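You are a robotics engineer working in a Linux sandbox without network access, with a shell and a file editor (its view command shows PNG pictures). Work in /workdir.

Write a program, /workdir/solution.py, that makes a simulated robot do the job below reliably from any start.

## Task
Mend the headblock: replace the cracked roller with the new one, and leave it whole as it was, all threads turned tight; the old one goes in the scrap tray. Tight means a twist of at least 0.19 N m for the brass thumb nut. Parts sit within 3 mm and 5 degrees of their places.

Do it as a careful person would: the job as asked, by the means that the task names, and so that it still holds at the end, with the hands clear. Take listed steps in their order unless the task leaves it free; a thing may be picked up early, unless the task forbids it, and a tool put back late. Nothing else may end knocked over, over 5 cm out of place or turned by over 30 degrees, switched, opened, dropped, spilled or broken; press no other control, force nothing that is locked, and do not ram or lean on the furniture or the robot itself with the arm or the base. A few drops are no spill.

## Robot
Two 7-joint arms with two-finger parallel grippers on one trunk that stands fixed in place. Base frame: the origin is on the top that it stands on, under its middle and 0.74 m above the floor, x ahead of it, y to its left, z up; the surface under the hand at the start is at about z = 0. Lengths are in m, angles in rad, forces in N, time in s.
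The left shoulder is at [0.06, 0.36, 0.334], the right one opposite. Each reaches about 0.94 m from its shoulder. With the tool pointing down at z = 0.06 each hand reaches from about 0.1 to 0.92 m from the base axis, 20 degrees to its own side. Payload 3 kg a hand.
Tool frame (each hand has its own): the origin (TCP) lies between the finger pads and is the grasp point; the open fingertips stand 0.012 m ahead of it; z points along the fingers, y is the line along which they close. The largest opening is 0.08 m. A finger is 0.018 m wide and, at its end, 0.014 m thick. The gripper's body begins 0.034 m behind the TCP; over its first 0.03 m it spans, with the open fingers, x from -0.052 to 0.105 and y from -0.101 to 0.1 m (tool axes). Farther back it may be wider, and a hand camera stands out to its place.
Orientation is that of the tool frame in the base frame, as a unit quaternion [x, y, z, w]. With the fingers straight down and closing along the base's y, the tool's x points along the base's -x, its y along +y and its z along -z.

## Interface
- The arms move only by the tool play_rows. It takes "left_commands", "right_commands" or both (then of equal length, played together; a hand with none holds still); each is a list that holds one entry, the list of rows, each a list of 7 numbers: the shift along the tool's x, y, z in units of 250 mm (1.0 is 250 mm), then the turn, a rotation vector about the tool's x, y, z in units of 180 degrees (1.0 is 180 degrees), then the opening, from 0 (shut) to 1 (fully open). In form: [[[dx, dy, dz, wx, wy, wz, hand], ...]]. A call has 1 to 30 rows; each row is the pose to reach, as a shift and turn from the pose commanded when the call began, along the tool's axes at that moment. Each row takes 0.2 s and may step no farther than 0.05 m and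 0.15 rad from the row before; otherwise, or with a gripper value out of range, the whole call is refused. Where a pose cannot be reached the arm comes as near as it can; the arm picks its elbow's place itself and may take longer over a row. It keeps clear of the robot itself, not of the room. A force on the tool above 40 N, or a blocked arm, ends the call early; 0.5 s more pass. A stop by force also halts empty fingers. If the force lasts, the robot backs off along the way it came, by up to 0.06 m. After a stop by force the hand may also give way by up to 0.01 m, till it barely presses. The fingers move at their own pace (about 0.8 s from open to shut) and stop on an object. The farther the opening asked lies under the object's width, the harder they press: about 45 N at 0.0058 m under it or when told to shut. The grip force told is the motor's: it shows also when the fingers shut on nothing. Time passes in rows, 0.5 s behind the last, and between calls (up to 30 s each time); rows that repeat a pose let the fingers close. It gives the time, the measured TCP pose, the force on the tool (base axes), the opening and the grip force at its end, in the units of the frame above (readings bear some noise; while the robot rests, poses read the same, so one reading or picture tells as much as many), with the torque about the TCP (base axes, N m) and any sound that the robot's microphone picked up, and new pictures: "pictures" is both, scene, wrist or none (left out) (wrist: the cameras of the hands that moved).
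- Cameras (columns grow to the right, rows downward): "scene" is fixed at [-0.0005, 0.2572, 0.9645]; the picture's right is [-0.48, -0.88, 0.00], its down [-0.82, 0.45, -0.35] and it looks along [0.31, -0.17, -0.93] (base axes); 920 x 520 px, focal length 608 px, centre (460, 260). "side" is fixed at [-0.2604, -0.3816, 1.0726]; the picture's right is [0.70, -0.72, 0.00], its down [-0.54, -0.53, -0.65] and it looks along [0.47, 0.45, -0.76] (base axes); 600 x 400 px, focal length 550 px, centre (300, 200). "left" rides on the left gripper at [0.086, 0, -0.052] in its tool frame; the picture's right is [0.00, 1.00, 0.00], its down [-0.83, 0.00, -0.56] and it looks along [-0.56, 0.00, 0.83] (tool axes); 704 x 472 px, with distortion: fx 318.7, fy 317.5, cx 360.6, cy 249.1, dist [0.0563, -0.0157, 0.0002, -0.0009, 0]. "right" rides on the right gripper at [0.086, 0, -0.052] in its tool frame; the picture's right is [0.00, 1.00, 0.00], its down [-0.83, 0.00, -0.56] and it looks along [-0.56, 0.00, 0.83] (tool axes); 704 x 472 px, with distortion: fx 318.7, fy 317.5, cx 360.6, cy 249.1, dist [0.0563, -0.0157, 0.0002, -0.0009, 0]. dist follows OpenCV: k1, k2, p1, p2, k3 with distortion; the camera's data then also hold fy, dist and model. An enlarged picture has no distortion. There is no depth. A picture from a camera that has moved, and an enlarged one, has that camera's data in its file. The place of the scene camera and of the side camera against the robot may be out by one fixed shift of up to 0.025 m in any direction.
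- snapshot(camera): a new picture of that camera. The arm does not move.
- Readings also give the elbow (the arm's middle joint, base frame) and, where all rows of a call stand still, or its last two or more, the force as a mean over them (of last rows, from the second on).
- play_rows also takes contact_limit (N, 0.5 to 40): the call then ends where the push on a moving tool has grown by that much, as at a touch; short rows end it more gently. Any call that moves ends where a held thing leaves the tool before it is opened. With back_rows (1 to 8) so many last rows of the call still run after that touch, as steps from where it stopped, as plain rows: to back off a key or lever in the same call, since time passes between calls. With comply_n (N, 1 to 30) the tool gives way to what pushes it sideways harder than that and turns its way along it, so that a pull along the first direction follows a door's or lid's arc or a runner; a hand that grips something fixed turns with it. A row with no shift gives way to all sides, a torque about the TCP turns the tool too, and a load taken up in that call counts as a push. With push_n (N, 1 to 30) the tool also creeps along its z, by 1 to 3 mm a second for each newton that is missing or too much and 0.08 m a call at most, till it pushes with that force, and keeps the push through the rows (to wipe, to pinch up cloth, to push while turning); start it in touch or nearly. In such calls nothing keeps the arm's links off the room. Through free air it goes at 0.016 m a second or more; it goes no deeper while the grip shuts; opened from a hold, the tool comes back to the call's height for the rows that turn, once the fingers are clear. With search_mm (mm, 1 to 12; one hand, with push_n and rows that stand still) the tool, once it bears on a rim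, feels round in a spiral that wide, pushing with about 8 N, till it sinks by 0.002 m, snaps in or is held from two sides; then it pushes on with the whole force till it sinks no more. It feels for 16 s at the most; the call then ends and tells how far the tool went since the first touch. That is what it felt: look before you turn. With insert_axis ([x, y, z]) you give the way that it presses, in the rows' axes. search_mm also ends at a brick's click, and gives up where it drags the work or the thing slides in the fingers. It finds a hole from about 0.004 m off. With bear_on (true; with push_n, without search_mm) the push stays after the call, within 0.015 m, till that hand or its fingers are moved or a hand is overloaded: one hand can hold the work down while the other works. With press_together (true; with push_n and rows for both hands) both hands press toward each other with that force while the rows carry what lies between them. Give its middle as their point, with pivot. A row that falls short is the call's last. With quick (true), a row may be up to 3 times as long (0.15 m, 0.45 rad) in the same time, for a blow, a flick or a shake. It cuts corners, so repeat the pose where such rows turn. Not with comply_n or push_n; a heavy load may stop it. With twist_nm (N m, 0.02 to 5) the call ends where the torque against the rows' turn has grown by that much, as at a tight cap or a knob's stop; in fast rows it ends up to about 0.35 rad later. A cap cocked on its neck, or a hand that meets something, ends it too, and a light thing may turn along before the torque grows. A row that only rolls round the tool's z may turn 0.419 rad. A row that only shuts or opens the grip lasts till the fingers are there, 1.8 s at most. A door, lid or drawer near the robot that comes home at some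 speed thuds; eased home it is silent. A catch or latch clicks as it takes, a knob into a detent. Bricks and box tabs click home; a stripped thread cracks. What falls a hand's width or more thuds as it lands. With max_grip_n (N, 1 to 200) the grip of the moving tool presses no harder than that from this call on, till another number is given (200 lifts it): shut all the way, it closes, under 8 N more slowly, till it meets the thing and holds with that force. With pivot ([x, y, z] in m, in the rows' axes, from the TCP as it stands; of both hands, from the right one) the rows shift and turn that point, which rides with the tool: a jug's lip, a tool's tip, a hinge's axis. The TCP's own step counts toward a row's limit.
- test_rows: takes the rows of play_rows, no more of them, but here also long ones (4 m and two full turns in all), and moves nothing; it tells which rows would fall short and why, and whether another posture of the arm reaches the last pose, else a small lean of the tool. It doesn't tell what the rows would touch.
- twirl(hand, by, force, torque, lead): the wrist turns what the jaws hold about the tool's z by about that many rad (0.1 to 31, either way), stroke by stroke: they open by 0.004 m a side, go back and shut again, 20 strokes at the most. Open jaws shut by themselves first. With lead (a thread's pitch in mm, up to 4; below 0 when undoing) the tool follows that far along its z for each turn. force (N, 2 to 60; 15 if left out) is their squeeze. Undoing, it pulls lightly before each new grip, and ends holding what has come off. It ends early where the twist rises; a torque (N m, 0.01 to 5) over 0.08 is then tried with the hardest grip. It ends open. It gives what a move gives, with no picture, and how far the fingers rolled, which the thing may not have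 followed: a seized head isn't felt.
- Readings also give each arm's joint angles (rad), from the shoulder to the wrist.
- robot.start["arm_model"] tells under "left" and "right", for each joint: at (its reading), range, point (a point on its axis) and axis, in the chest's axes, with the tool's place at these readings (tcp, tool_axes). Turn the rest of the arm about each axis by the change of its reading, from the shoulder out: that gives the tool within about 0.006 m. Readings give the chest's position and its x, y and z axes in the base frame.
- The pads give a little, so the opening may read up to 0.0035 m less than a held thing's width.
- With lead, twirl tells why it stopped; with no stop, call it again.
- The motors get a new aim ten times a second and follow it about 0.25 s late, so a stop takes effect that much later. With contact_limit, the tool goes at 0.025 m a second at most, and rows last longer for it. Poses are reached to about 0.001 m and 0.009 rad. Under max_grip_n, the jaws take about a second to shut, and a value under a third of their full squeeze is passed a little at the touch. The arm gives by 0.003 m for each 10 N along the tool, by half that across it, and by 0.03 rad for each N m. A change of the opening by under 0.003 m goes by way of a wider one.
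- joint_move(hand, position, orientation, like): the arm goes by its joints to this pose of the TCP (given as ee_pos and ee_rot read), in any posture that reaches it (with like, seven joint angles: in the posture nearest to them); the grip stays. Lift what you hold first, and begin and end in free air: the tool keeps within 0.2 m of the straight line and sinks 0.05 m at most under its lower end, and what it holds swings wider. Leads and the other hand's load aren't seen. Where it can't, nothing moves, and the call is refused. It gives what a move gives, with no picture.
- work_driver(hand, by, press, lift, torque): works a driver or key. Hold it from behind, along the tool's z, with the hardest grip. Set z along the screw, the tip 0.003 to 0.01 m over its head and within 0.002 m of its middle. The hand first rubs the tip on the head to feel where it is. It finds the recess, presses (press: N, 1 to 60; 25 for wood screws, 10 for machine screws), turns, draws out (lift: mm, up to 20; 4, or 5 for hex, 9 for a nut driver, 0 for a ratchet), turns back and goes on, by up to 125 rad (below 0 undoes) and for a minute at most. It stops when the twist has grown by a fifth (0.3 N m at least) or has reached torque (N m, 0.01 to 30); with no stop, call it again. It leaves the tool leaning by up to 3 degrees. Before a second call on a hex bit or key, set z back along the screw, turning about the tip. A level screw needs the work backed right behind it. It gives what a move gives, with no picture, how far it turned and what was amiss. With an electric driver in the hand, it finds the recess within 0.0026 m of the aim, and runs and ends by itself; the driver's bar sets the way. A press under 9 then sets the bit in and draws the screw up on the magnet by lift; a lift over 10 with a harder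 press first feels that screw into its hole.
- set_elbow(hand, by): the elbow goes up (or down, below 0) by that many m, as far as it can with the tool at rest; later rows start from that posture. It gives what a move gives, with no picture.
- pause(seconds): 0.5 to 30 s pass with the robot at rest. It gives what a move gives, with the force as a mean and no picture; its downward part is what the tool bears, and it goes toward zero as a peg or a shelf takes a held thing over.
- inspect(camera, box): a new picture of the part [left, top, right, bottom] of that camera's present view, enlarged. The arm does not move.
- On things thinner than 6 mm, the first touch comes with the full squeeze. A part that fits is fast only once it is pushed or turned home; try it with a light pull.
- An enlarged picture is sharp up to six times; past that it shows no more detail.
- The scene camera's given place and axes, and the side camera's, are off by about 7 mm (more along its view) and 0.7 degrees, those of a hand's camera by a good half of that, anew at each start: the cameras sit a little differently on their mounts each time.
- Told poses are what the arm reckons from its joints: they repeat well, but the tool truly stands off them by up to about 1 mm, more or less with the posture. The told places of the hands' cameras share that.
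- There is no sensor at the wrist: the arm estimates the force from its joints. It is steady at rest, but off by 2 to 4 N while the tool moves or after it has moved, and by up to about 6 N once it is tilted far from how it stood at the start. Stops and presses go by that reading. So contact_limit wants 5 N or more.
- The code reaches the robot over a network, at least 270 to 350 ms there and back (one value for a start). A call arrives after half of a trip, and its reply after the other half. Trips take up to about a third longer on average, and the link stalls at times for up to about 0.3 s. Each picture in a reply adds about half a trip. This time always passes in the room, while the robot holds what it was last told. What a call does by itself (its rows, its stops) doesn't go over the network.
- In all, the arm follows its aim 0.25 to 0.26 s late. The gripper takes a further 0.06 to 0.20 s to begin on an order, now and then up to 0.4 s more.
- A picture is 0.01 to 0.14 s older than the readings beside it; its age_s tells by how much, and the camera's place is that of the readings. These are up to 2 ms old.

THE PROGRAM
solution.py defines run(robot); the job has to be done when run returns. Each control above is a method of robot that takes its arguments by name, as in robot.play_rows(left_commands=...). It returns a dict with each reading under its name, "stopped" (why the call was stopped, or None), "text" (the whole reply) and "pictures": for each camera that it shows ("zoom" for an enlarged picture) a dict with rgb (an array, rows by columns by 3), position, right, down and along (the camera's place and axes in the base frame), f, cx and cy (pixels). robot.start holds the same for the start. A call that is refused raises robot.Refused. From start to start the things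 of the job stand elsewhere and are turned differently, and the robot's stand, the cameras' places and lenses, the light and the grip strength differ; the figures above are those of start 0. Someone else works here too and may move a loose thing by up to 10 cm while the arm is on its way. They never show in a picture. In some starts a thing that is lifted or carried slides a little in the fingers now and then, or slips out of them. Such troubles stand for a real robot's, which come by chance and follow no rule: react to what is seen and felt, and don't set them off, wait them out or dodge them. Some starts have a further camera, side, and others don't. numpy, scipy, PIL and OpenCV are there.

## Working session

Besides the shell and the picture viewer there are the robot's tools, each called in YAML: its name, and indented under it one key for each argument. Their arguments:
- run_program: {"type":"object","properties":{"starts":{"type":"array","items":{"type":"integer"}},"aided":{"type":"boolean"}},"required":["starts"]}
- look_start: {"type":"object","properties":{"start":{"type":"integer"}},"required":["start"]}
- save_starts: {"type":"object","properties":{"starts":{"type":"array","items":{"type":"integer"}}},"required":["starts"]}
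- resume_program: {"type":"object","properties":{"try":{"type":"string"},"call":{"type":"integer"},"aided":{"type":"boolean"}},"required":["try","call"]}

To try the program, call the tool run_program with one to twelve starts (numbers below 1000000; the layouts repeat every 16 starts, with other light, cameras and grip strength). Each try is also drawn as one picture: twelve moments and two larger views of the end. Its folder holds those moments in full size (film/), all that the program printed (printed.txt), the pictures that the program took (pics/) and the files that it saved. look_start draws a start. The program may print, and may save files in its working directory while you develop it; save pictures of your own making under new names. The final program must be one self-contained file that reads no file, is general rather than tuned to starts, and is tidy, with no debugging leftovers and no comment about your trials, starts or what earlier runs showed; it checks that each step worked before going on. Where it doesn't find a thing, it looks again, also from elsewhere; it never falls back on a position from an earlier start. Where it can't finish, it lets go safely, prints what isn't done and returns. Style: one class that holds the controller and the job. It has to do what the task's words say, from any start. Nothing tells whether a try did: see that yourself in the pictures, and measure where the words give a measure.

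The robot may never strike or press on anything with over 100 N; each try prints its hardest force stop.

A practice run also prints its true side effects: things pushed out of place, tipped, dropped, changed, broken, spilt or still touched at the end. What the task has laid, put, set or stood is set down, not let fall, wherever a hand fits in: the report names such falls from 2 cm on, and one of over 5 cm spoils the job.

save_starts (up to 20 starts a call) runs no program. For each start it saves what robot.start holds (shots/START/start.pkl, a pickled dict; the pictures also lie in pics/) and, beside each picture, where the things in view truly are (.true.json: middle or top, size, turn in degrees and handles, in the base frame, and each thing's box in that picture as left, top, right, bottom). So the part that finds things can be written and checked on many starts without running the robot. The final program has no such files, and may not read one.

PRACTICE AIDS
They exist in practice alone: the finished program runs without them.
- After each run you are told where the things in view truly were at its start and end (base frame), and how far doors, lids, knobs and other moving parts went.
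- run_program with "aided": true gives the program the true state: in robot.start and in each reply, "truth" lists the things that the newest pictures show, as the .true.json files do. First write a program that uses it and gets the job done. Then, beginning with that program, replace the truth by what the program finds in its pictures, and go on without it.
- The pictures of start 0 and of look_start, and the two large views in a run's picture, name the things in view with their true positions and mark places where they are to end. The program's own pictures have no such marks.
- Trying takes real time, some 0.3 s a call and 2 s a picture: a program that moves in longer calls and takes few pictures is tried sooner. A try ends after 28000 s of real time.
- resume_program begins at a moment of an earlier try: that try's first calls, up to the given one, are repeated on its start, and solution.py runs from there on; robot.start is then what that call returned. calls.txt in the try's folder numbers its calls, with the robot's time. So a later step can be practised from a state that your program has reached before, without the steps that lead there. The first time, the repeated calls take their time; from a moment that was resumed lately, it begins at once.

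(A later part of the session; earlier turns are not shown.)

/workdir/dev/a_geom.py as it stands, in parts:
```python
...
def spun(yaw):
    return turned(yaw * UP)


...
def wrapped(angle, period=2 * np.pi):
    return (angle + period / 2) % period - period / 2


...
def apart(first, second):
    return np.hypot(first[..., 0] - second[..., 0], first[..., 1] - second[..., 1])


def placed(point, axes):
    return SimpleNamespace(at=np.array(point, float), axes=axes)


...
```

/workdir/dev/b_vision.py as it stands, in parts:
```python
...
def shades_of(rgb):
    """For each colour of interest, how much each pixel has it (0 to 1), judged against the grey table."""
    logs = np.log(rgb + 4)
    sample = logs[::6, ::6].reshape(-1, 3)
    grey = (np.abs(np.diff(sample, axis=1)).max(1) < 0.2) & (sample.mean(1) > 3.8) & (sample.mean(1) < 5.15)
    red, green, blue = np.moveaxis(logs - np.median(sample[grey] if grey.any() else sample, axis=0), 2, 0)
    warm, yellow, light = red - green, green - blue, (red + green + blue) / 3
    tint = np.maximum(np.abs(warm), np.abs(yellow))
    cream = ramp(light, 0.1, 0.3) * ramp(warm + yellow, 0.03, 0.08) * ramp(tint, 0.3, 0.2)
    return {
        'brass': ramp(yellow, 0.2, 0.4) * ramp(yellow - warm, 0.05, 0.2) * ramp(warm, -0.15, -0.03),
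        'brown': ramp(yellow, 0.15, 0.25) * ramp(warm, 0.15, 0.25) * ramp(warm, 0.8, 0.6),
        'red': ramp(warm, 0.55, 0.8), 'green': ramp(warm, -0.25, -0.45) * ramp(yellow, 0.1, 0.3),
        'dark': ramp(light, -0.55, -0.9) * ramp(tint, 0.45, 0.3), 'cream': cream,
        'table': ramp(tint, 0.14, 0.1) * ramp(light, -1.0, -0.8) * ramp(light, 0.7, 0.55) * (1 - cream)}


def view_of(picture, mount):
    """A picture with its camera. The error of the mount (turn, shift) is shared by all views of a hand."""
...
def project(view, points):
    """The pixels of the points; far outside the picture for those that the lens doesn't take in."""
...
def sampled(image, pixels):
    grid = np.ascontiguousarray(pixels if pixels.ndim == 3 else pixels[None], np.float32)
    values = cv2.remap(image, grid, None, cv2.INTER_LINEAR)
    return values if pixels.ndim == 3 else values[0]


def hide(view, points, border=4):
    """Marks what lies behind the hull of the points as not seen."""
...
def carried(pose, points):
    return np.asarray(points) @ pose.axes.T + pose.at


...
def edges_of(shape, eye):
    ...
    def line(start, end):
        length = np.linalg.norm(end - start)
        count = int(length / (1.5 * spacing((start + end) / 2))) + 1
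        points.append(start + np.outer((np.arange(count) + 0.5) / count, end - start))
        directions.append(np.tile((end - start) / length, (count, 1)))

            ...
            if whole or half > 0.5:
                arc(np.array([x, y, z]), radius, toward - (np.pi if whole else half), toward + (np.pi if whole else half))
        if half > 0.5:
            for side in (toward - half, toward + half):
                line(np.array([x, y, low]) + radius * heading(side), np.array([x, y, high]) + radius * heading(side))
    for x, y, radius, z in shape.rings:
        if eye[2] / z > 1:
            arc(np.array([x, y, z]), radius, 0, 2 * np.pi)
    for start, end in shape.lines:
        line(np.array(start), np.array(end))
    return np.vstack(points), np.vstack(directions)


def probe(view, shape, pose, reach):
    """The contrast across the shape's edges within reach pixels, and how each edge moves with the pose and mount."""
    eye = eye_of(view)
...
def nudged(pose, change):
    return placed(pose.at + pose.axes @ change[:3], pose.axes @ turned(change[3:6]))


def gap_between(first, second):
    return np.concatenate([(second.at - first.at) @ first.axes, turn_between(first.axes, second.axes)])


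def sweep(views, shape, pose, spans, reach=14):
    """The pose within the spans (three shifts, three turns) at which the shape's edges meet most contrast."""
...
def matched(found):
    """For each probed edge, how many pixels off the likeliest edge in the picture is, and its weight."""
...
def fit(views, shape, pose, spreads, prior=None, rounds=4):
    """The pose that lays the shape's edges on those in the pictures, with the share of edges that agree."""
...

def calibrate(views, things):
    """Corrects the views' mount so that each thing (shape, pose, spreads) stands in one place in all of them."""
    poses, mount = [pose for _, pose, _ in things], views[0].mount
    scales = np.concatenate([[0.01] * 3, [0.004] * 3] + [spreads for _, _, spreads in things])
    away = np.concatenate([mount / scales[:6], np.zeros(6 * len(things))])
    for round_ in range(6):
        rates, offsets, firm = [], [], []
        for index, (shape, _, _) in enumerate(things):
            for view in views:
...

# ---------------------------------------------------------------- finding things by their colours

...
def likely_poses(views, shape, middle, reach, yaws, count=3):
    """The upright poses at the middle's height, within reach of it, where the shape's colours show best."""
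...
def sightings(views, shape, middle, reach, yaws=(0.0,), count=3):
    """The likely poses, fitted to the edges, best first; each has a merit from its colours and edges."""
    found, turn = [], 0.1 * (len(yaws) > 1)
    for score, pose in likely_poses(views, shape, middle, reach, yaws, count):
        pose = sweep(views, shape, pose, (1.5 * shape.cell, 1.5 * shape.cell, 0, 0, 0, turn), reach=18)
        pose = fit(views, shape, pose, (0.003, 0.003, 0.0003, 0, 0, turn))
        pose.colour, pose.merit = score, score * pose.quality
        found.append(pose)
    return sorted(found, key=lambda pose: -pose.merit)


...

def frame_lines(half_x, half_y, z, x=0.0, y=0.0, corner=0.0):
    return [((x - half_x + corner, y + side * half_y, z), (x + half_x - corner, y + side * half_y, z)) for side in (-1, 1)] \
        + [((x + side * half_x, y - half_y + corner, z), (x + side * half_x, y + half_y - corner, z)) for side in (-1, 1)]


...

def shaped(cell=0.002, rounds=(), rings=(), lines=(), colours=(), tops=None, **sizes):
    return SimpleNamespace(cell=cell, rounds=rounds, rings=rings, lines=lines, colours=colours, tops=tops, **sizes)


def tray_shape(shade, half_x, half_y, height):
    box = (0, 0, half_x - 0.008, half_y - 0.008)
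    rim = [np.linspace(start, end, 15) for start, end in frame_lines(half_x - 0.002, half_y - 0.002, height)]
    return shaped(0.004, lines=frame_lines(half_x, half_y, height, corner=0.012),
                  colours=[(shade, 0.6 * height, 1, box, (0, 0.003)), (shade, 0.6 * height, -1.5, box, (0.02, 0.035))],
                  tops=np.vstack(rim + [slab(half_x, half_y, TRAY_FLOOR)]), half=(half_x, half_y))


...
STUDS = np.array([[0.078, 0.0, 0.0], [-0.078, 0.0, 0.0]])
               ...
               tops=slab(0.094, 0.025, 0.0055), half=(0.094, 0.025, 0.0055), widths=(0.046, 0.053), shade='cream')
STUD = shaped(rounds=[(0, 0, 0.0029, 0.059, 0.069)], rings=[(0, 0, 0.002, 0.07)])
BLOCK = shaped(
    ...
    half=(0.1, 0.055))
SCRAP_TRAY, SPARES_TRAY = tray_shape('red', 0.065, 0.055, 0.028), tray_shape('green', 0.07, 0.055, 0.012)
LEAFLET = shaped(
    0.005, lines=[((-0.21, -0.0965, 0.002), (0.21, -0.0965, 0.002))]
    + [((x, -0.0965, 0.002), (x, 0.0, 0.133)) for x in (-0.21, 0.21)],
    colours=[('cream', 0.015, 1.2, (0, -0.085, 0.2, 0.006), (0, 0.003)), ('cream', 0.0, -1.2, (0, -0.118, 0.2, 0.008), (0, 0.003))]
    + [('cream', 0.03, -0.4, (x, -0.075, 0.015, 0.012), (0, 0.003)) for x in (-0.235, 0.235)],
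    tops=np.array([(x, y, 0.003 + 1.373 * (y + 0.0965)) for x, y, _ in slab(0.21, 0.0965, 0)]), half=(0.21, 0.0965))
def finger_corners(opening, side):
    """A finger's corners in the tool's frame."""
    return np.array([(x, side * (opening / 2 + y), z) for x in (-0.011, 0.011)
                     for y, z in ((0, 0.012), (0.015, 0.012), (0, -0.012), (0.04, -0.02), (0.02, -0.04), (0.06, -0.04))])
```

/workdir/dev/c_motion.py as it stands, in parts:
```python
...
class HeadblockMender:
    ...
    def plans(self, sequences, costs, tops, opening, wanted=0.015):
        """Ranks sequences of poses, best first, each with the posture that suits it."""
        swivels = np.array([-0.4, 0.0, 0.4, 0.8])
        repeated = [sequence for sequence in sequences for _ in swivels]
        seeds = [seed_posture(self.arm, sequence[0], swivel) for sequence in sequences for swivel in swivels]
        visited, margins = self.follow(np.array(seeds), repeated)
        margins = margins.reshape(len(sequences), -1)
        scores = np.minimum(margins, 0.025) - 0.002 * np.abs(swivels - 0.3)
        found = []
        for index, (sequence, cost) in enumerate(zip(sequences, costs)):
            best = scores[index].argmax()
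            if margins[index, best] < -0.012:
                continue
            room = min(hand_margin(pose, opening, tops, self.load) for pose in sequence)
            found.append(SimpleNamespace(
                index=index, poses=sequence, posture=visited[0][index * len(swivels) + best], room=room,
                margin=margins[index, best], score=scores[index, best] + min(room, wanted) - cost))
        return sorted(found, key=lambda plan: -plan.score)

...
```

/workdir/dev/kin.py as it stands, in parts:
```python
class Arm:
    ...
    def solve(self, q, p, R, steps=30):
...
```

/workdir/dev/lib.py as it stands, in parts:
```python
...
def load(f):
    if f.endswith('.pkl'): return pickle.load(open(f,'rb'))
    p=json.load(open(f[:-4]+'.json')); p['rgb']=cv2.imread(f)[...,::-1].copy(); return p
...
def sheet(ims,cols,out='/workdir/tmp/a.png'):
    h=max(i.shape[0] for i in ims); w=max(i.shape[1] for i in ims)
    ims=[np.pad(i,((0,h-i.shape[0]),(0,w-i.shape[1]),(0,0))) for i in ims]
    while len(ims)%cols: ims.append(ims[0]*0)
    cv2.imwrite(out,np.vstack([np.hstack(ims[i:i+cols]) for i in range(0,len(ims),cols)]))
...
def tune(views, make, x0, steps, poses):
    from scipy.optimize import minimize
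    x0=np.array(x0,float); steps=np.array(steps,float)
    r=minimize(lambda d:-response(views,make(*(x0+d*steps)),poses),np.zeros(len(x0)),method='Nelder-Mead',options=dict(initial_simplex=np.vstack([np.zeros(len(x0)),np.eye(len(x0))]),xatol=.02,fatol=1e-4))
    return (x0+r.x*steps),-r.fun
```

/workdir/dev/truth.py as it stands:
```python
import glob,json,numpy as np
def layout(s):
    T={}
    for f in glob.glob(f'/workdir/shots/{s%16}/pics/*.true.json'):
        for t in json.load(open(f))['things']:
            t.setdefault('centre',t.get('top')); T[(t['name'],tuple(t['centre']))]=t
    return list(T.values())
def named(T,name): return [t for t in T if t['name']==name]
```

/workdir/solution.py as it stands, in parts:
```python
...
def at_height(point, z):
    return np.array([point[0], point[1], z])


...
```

```bash
cd /workdir; cat dev/e4.py | head -40; python3 - <<'E'
s=open('dev/b_vision.py').read()
a=s.index("def calibrate(views"); b=s.index("# ---------------------------------------------------------------- finding things")
s=s[:a]+'''def refined(views, shape, pose, span, rise=0.0002, turn=0.0):
    """The upright pose near the given one that suits the edges best."""
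    near = sweep(views, shape, pose, (span, span, rise, 0, 0, turn), reach=18)
    return fit(views, shape, near, (0.003, 0.003, rise, 0, 0, turn))


def calibrate(views, shape, guesses):
    """Corrects the views' mount so that the shape, guessed in each view, stands in one place in all of them."""
    pose, mount = guesses[0], views[0].mount
    scales = np.array([0.01] * 3 + [0.004] * 3 + [0.02, 0.02, 0.0001, 0, 0, 0.1])
    away = np.concatenate([mount / scales[:6], np.zeros(6)])
    owns = [fit([view], shape, guess, [0.005] * 3 + [0.02] * 3, rounds=6) for view, guess in zip(views, guesses)]
    for _ in range(5):
        probes = [(found, own) for found, own in ((probe(view, shape, own, 4), own) for view, own in zip(views, owns)) if found]
        offsets, firm = np.hstack([matched(found) for found, _ in probes])
        offsets += np.concatenate([found.by_pose @ gap_between(pose, own) for found, own in probes])
        rates = np.vstack([np.hstack([found.by_mount, found.by_pose]) for found, _ in probes]) * scales
        step = np.zeros(12)
        for width in (1, 0.8, 0.8) if owns[0] is pose else (30, 8, 4, 2, 1):
            weights = 0.2 * firm / (1 + ((offsets - rates @ step) / width) ** 2)
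            step = np.linalg.solve(rates.T * weights @ rates + np.eye(12), rates.T * weights @ offsets - away)
        away += step
        mount += (step * scales)[:6]
        pose = nudged(pose, (step * scales)[6:])
        owns = [pose] * len(views)
    return pose


'''+s[b:]
s=s.replace('''    found, turn = [], 0.1 * (len(yaws) > 1)
    for score, pose in likely_poses(views, shape, middle, reach, yaws, count):
        pose = sweep(views, shape, pose, (1.5 * shape.cell, 1.5 * shape.cell, 0, 0, 0, turn), reach=18)
        pose = fit(views, shape, pose, (0.003, 0.003, 0.0003, 0, 0, turn))
''','''    found = []
    for score, pose in likely_poses(views, shape, middle, reach, yaws, count):
        pose = refined(views, shape, pose, 1.5 * shape.cell, turn=0.1 * (len(yaws) > 1))
''')
s=s.replace("tray_shape('red', 0.065, 0.055, 0.028), tray_shape('green', 0.07, 0.055, 0.012)","tray_shape('red', 0.064, 0.054, 0.028), tray_shape('green', 0.069, 0.0535, 0.012)")
s=s.replace('''STUD = shaped(''','''CLOSED_BLOCK = shaped(
    0.004, lines=frame_lines(0.094, 0.025, 0.058, corner=0.0), rounds=[(x, y, 0.01325, 0.062, 0.072) for x, y, _ in STUDS],
    rings=[(x, y, 0.00315, 0.072) for x, y, _ in STUDS],
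    colours=[('cream', 0.058, 0.5, (0, 0, 0.055, 0.016), (0, 0.003)), ('cream', 0.058, -0.5, (0, 0, 0.085, 0.016), (0.02, 0.032))]
    + [('brass', 0.069, 0.3, (x, y, 0, 0), (0, 0.011)) for x, y, _ in STUDS])
STUD = shaped('''.replace(", corner=0.0",""))
s=s.replace('''    + [('cream', 0.03, -0.4, (x, -0.075, 0.015, 0.012), (0, 0.003)) for x in (-0.235, 0.235)],''','''    + [('cream', 0.12, weight, (x, -0.009, 0.006, 0.02), (0, 0.003))
       for x, weight in ((-0.235, -0.5), (-0.198, 0.3), (0.198, 0.3), (0.235, -0.5))],''').replace("('cream', 0.015, 1.2,","('cream', 0.015, 0.8,")
s+='''

def corners_of(shape):
    return np.array([(x, y, z) for x in (-1, 1) for y in (-1, 1) for z in (-1, 1)]) * shape.half


def bearing_of(pose):
    return np.arctan2(pose.axes[1, 0], pose.axes[0, 0])


def over(points, shape, pose, border=0.0):
    """Which points are over the shape's footprint."""
    return (np.abs(((points - pose.at) @ spun(bearing_of(pose)))[..., :2]) < np.array(shape.half[:2]) + border).all(-1)


ROOM = np.stack(np.meshgrid(np.arange(0.0, 0.65, 0.01), np.arange(-0.55, 0.62, 0.01), np.arange(0, 0.11, 0.015),
                            indexing='ij'), -1)


def seen_empty(view):
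    """The points of ROOM through which the view shows bare table."""
    pixels = project(view, ROOM.reshape(len(ROOM), -1, 3))
    return (sampled(view.shades['table'] * view.clear, pixels) > 0.5).reshape(ROOM.shape[:3])
'''
s=s.replace("    logs = np.log(rgb + 4)\n","    logs = np.log(rgb + 4)\n")
open('dev/b_vision.py','w').write(s)
E
cat > tmp/s.py <<'E'
exec(open('dev/lib.py').read())
M=pickle.load(open('tmp/mounts.pkl','rb'))
def mk(f,mount,opening=.08):
    p=load(f); v=view_of(p,mount)
    if 'ee' in p:
        tool=placed(p['ee'][0],Rotation.from_quat(p['ee'][1]).as_matrix())
        for side in (-1,1): hide(v,carried(tool,finger_corners(opening,side)))
    return v
ims=[]
for s in (3,5,7,9):
    T=layout(s); mount=np.zeros(6)
    views=[mk(f'runs/012_start{s}/survey{k}.pkl',mount) for k in (0,1,3)]
    for name,sh,z,yaws in (('headblock',CLOSED_BLOCK,0,np.radians(np.arange(0,180,6))),('headblock leaflet',LEAFLET,0,np.radians(np.arange(-150,-29,4)))):
        t=time.time(); F=sightings(views,sh,[.35,.05,z],(.35,.55),yaws); t=time.time()-t
        tr=named(T,name)
        print(s,name[:10],'%.1fs'%t,*['| e%.1f y%.1f c%.2f q%.2f'%(min(apart(f.at,np.array(x['centre'])) for x in tr)*1e3,np.degrees(wrapped(np.arctan2(f.axes[1,0],f.axes[0,0])-np.radians(tr[0]['yaw']),np.pi)),f.colour,f.quality) for f in F] if tr else [])
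        if sh is CLOSED_BLOCK: B=F[0]
    cal=[mk(f'runs/012_start{s}/cal{k}.pkl',mount) for k in range(6)]
    for use in ((0,1,2,3,4,5),(0,1,2,3,4),(0,2,3,4),(0,1,2,3),(0,1,2)):
        mount[:]=0
        G=[sightings([cal[k]],CLOSED_BLOCK,B.at,.03,bearing_of(B)+np.radians([-3,0,3]))[0] for k in use]
        p=calibrate([cal[k] for k in use],CLOSED_BLOCK,G)
        print('  ',use,np.degrees(mount[:3]).round(2),(mount[3:]*1e3).round(2),(p.at*1e3).round(2),'guess',[round(float(g.colour),2) for g in G],'q',[round(float(fit([v],CLOSED_BLOCK,p,[0]*6,rounds=1).quality),2) for v in cal])
    empty=np.any([seen_empty(v) for v in views+cal],0); h=np.cumprod(~empty,2).sum(2)
    ims.append(cv2.resize(cv2.applyColorMap((h[::-1,::-1]*31).astype(np.uint8),cv2.COLORMAP_JET),None,fx=6,fy=6,interpolation=0))
sheet(ims,2)
E
python3 tmp/s.py
```

```text
import time
def run(robot):
    b = B(robot); t0 = time.time()
    print('wall', time.time())
    b.go('left', [0.40, 0.50, 0.42], down(-0.6)); b.show('left')
    h = 'right'
    b.go(h, [0.32, -0.05, 0.33], down(1.0)); b.show(h)
    b.go(h, [0.27, 0.0, 0.16], down(1.0)); b.show(h)
    pts = [(0.138,0.18,.0725),(0.157,0.23,.0725),(0.141,0.085,.0725),(0.186,-0.064,.0725),(0.172,0.074,.0725),(0.194,0.192,.0725),(0.363,0.246,.0725),(0.066,0.143,.016),(0.124,0.157,.016),(0.145,0.182,.016),(0.228,0.34,.02),(0.332,0.354,.016),(0.296,-0.313,.02),(0.147,-0.086,.02),(0.236,-0.183,.02)]
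    def survey(h, pts, y0, yaws):
        for p in pts:
            for yw in yaws:
                t = b.test(h, [((p[0],p[1],0.14), down(np.radians(yw))), (p, down(np.radians(yw)))])
                print(h, p, yw, t.replace(h+' hand would fall short: ','').replace('(1 is at the shoulder)','')[:230])
    survey(h, pts, 0, (0, 60, 130, 190))
    rng = np.random.default_rng(0)
    for i in range(8):
        p = np.array([0.27,0.0,0.16]) + rng.uniform(-.03,.03,3); R = down(1.0+rng.uniform(-.5,.5))
        b.move(h, p, R, hold=(0,3)[i%2]); e = [b.pose(h)[0]-p]
        b.move(h, hold=1); e.append(b.pose(h)[0]-p)
        b.move(h, p-e[-1]); e.append(b.pose(h)[0]-p)
        print((np.array(e)*1000).round(1).tolist(), Rot.from_matrix(b.pose(h)[1]@R.T).as_rotvec().round(4))
    b.go(h, [0.30, -0.15, 0.40], down(1.0)); b.go(h, [0.40, -0.50, 0.42], down(0.6)); b.show(h)
    h = 'left'
    b.go(h, [0.30, 0.1, 0.40], down(-1.0)); b.show(h)
    b.go(h, [0.27, 0.05, 0.16], down(-1.0)); b.show(h)
    survey(h, pts[:3]+pts[4:12], 0, (0, -60, -130, 100))
    print('wall', time.time())
3 headblock 0.5s | e5.6 y0.2 c0.97 q0.46 | e373.5 y-89.3 c0.36 q0.30 | e233.6 y3.4 c0.37 q0.15
3 headblock  0.5s | e3.8 y0.4 c1.18 q0.45 | e357.1 y-69.4 c0.74 q0.46 | e134.1 y-69.4 c0.72 q0.19
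   (0, 1, 2, 3, 4, 5) [-0.15  0.61 -0.26] [ 0.58 -2.96 -5.91] [235.67  24.38  -0.35] guess [1.08, 1.07, 1.08, 1.08, 1.08, 1.09] q [0.91, 0.79, 0.84, 0.78, 0.87, 0.91]
   (0, 1, 2, 3, 4) [-0.13  0.67 -0.3 ] [ 0.41 -2.91 -5.91] [235.66  24.39  -0.35] guess [1.08, 1.07, 1.08, 1.08, 1.08] q [0.91, 0.79, 0.84, 0.79, 0.86, 0.9]
   (0, 2, 3, 4) [-0.19  0.69 -0.31] [ 0.32 -3.11 -5.91] [235.73  24.4   -0.35] guess [1.08, 1.08, 1.08, 1.08] q [0.91, 0.77, 0.85, 0.79, 0.88, 0.91]
   (0, 1, 2, 3) [-0.15  0.52  0.18] [ 0.8  -2.88 -5.75] [235.72  24.6   -0.35] guess [1.08, 1.07, 1.08, 1.08] q [0.91, 0.8, 0.84, 0.79, 0.64, 0.79]
   (0, 1, 2) [-0.15  0.55 -0.01] [ 0.75 -2.96 -5.89] [235.61  24.49  -0.35] guess [1.08, 1.07, 1.08] q [0.92, 0.8, 0.83, 0.8, 0.76, 0.89]
5 headblock 0.5s | e1.6 y1.5 c1.05 q0.56 | e220.3 y-1.6 c0.44 q0.21 | e285.5 y-4.9 c0.44 q0.15
5 headblock  0.5s | e1.9 y-0.2 c1.06 q0.58 | e109.1 y-0.3 c0.70 q0.33 | e28.2 y-9.8 c0.78 q0.22
   (0, 1, 2, 3, 4, 5) [ 0.06  0.22 -0.21] [-0.88  2.4   1.74] [215.53 124.76  -0.09] guess [1.07, 0.85, 1.04, 1.07, 1.08, 1.07] q [0.88, 0.78, 0.77, 0.76, 0.9, 0.89]
   (0, 1, 2, 3, 4) [ 0.04  0.32 -0.26] [-1.13  2.35  1.75] [215.54 124.79  -0.1 ] guess [1.07, 0.85, 1.04, 1.07, 1.08] q [0.88, 0.79, 0.77, 0.76, 0.9, 0.89]
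   (0, 2, 3, 4) [ 0.07  0.32 -0.3 ] [-1.09  2.44  1.72] [215.52 124.79  -0.09] guess [1.07, 1.04, 1.07, 1.08] q [0.88, 0.77, 0.77, 0.76, 0.9, 0.89]
   (0, 1, 2, 3) [0.02 0.22 0.13] [-0.95  2.35  1.88] [215.61 124.95  -0.1 ] guess [1.07, 0.85, 1.04, 1.07] q [0.86, 0.78, 0.77, 0.77, 0.76, 0.74]
   (0, 1, 2) [-0.    0.34 -0.22] [-1.18  2.09  1.7 ] [215.35 124.78  -0.1 ] guess [1.07, 0.85, 1.04] q [0.87, 0.78, 0.75, 0.68, 0.75, 0.88]
7 headblock 0.5s | e5.4 y-0.4 c1.02 q0.45 | e379.2 y-17.0 c0.45 q0.19 | e326.4 y-67.2 c0.44 q0.12
7 headblock  0.5s | e11.6 y-0.6 c0.96 q0.69 | e213.3 y-54.5 c0.71 q0.37 | e86.6 y5.8 c0.73 q0.35
   (0, 1, 2, 3, 4, 5) [-0.12  0.37 -0.04] [ 1.75 -1.31  3.4 ] [165.19 152.27  -0.03] guess [1.08, 0.95, 1.09, 1.07, 1.07, 1.06] q [0.84, 0.77, 0.79, 0.75, 0.85, 0.9]
   (0, 1, 2, 3, 4) [-0.07  0.45 -0.11] [ 1.56 -1.2   3.41] [165.16 152.26  -0.03] guess [1.08, 0.95, 1.09, 1.07, 1.07] q [0.87, 0.77, 0.79, 0.74, 0.85, 0.89]
   (0, 2, 3, 4) [-0.1   0.02  0.61] [ 2.56 -1.34  3.34] [165.27 152.1   -0.03] guess [1.08, 1.09, 1.07, 1.07] q [0.9, 0.5, 0.79, 0.76, 0.86, 0.9]
   (0, 1, 2, 3) [-0.02  0.51 -0.14] [ 1.32 -0.98  3.36] [165.27 152.25  -0.03] guess [1.08, 0.95, 1.09, 1.07] q [0.89, 0.76, 0.78, 0.76, 0.74, 0.9]
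   (0, 1, 2) [ 0.02  0.61 -0.48] [ 1.02 -1.07  3.24] [165.1  151.95  -0.03] guess [1.08, 0.95, 1.09] q [0.9, 0.77, 0.78, 0.66, 0.61, 0.78]
9 headblock 0.4s | e3.4 y-0.2 c1.00 q0.48 | e394.6 y-7.5 c0.43 q0.22 | e380.7 y-27.7 c0.43 q0.16
9 headblock  0.4s | e12.1 y-0.1 c0.99 q0.69 | e10.8 y-17.5 c0.69 q0.22 | e239.6 y-0.4 c0.53 q0.25
   (0, 1, 2, 3, 4, 5) [-0.17  0.02 -0.12] [1.07 2.74 3.24] [164.     9.97   0.22] guess [1.05, 0.65, 1.02, 1.03, 1.08, 1.08] q [0.9, 0.9, 0.84, 0.81, 0.92, 0.91]
   (0, 1, 2, 3, 4) [-0.23  0.04 -0.11] [1.   2.62 3.24] [164.02  10.     0.22] guess [1.05, 0.65, 1.02, 1.03, 1.08] q [0.9, 0.9, 0.84, 0.81, 0.92, 0.91]
   (0, 2, 3, 4) [-0.21  0.   -0.09] [1.1  2.66 3.2 ] [164.02   9.98   0.22] guess [1.05, 1.02, 1.03, 1.08] q [0.9, 0.9, 0.84, 0.81, 0.92, 0.91]
   (0, 1, 2, 3) [-0.24 -0.04  0.2 ] [1.1  2.66 3.35] [164.06  10.14   0.22] guess [1.05, 0.65, 1.02, 1.03] q [0.9, 0.9, 0.84, 0.84, 0.84, 0.85]
   (0, 1, 2) [-0.2   0.11 -0.23] [0.77 2.53 3.21] [163.9    9.82   0.22] guess [1.05, 0.65, 1.02] q [0.9, 0.9, 0.84, 0.7, 0.79, 0.9]
```

View /workdir/tmp/a.png

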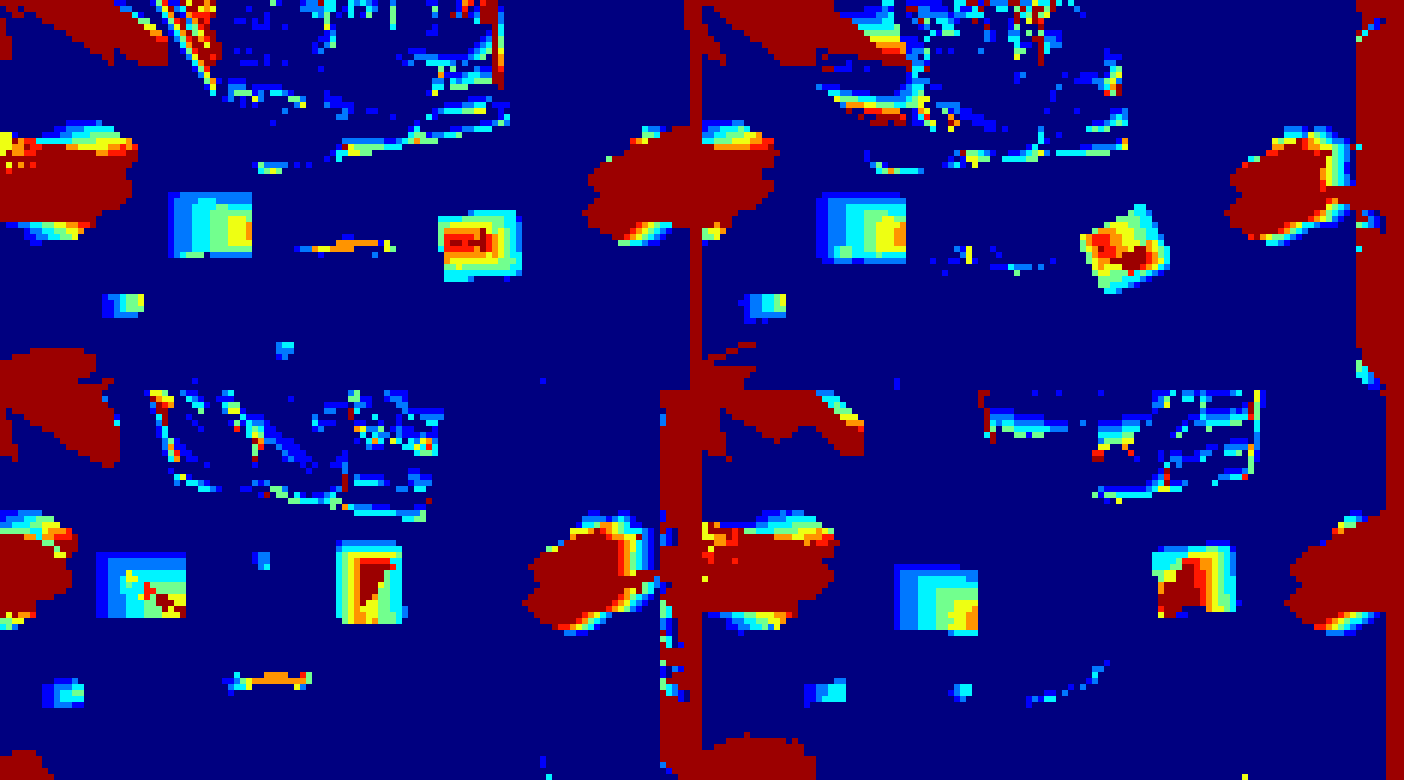

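```bash
cd /workdir; python3 - <<'E'
s=open('dev/b_vision.py').read()
s=s.replace("""    for start, end in shape.lines:
        line(np.array(start), np.array(end))
""","""    for start, end in shape.lines:
        line(np.array(start), np.array(end))
    for start, end in shape.skirts:
        outward = at_height(np.add(start, end) / 2, 0)
        if (eye - start) @ outward > 0:
            line(np.array(start), np.array(end))
""")
s=s.replace("def shaped(cell=0.002, rounds=(), rings=(), lines=(), colours=(), tops=None, **sizes):\n    return SimpleNamespace(cell=cell, rounds=rounds, rings=rings, lines=lines, colours=colours, tops=tops, **sizes)","def shaped(cell=0.002, rounds=(), rings=(), lines=(), skirts=(), **more):\n    return SimpleNamespace(cell=cell, rounds=rounds, rings=rings, lines=lines, skirts=skirts, **more)")
s=s.replace("[0.02, 0.02, 0.0001, 0, 0, 0.1]","[0.02, 0.02, 0, 0, 0, 0.1]")
open('dev/b_vision.py','w').write(s)
E
sed -i 's/^def shp.*/def shp(**k): return shaped(**k)/' dev/lib.py
cat >> dev/lib.py <<'E'
def mk(f,mount,opening=.08):
    p=load(f); v=view_of(p,mount)
    if 'ee' in p:
        tool=placed(p['ee'][0],Rotation.from_quat(p['ee'][1]).as_matrix())
        for side in (-1,1): hide(v,carried(tool,finger_corners(opening,side)))
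    return v
E
cat > tmp/s.py <<'E'
exec(open('dev/lib.py').read())
M=pickle.load(open('tmp/mounts.pkl','rb'))
for s in (3,5,9):
    cal=[mk(f'runs/012_start{s}/cal{k}.pkl',M[s]) for k in range(6)]
    B=sightings(cal,CLOSED_BLOCK,[.25,.1,0],.2,np.radians(np.arange(0,180,6)))[0]
    for z0 in (.047,.049):
        print(tune(cal,lambda y,z:shaped(skirts=frame_lines(.094,y,z)[:2]),(.025,z0),(.0003,.0005),B))
    print('end',tune(cal,lambda x,z:shaped(skirts=frame_lines(x,.02,z)[2:]),(.094,.054),(.0003,.0005),B))
E
python3 tmp/s.py; grep -n "def stroke" -A22 dev/e5.py dev/e3.py runs/004_start0/solution.py | head -60
```

```text
(array([0.0251, 0.0473]), np.float64(1.0600537061691284))
(array([0.0251, 0.0472]), np.float64(1.0601752996444702))Traceback (most recent call last):
  File "/workdir/tmp/s.py", line 8, in <module>
    print('end',tune(cal,lambda x,z:shaped(skirts=frame_lines(x,.02,z)[2:]),(.094,.054),(.0003,.0005),B))
                ~~~~^^^^^^^^^^^^^^^^^^^^^^^^^^^^^^^^^^^^^^^^^^^^^^^^^^^^^^^^^^^^^^^^^^^^^^^^^^^^^^^^^^^^
  File "<string>", line 40, in tune
    res = _minimize_neldermead(fun, x0, args, callback, bounds=bounds,
                               **options)
    fsim[k] = func(sim[k])
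              ~~~~^^^^^^^^
    fx = function(np.copy(x), *(wrapper_args + args))
  File "<string>", line 40, in <lambda>
  File "<string>", line 34, in response
  File "b_vision.py", line 118, in probe
  File "b_vision.py", line 112, in edges_of
    return _nx.concatenate(arrs, 0, dtype=dtype, casting=casting)
           ~~~~~~~~~~~~~~~^^^^^^^^^^^^^^^^^^^^^^^^^^^^^^^^^^^^^^^
ValueError: need at least one array to concatenate
```

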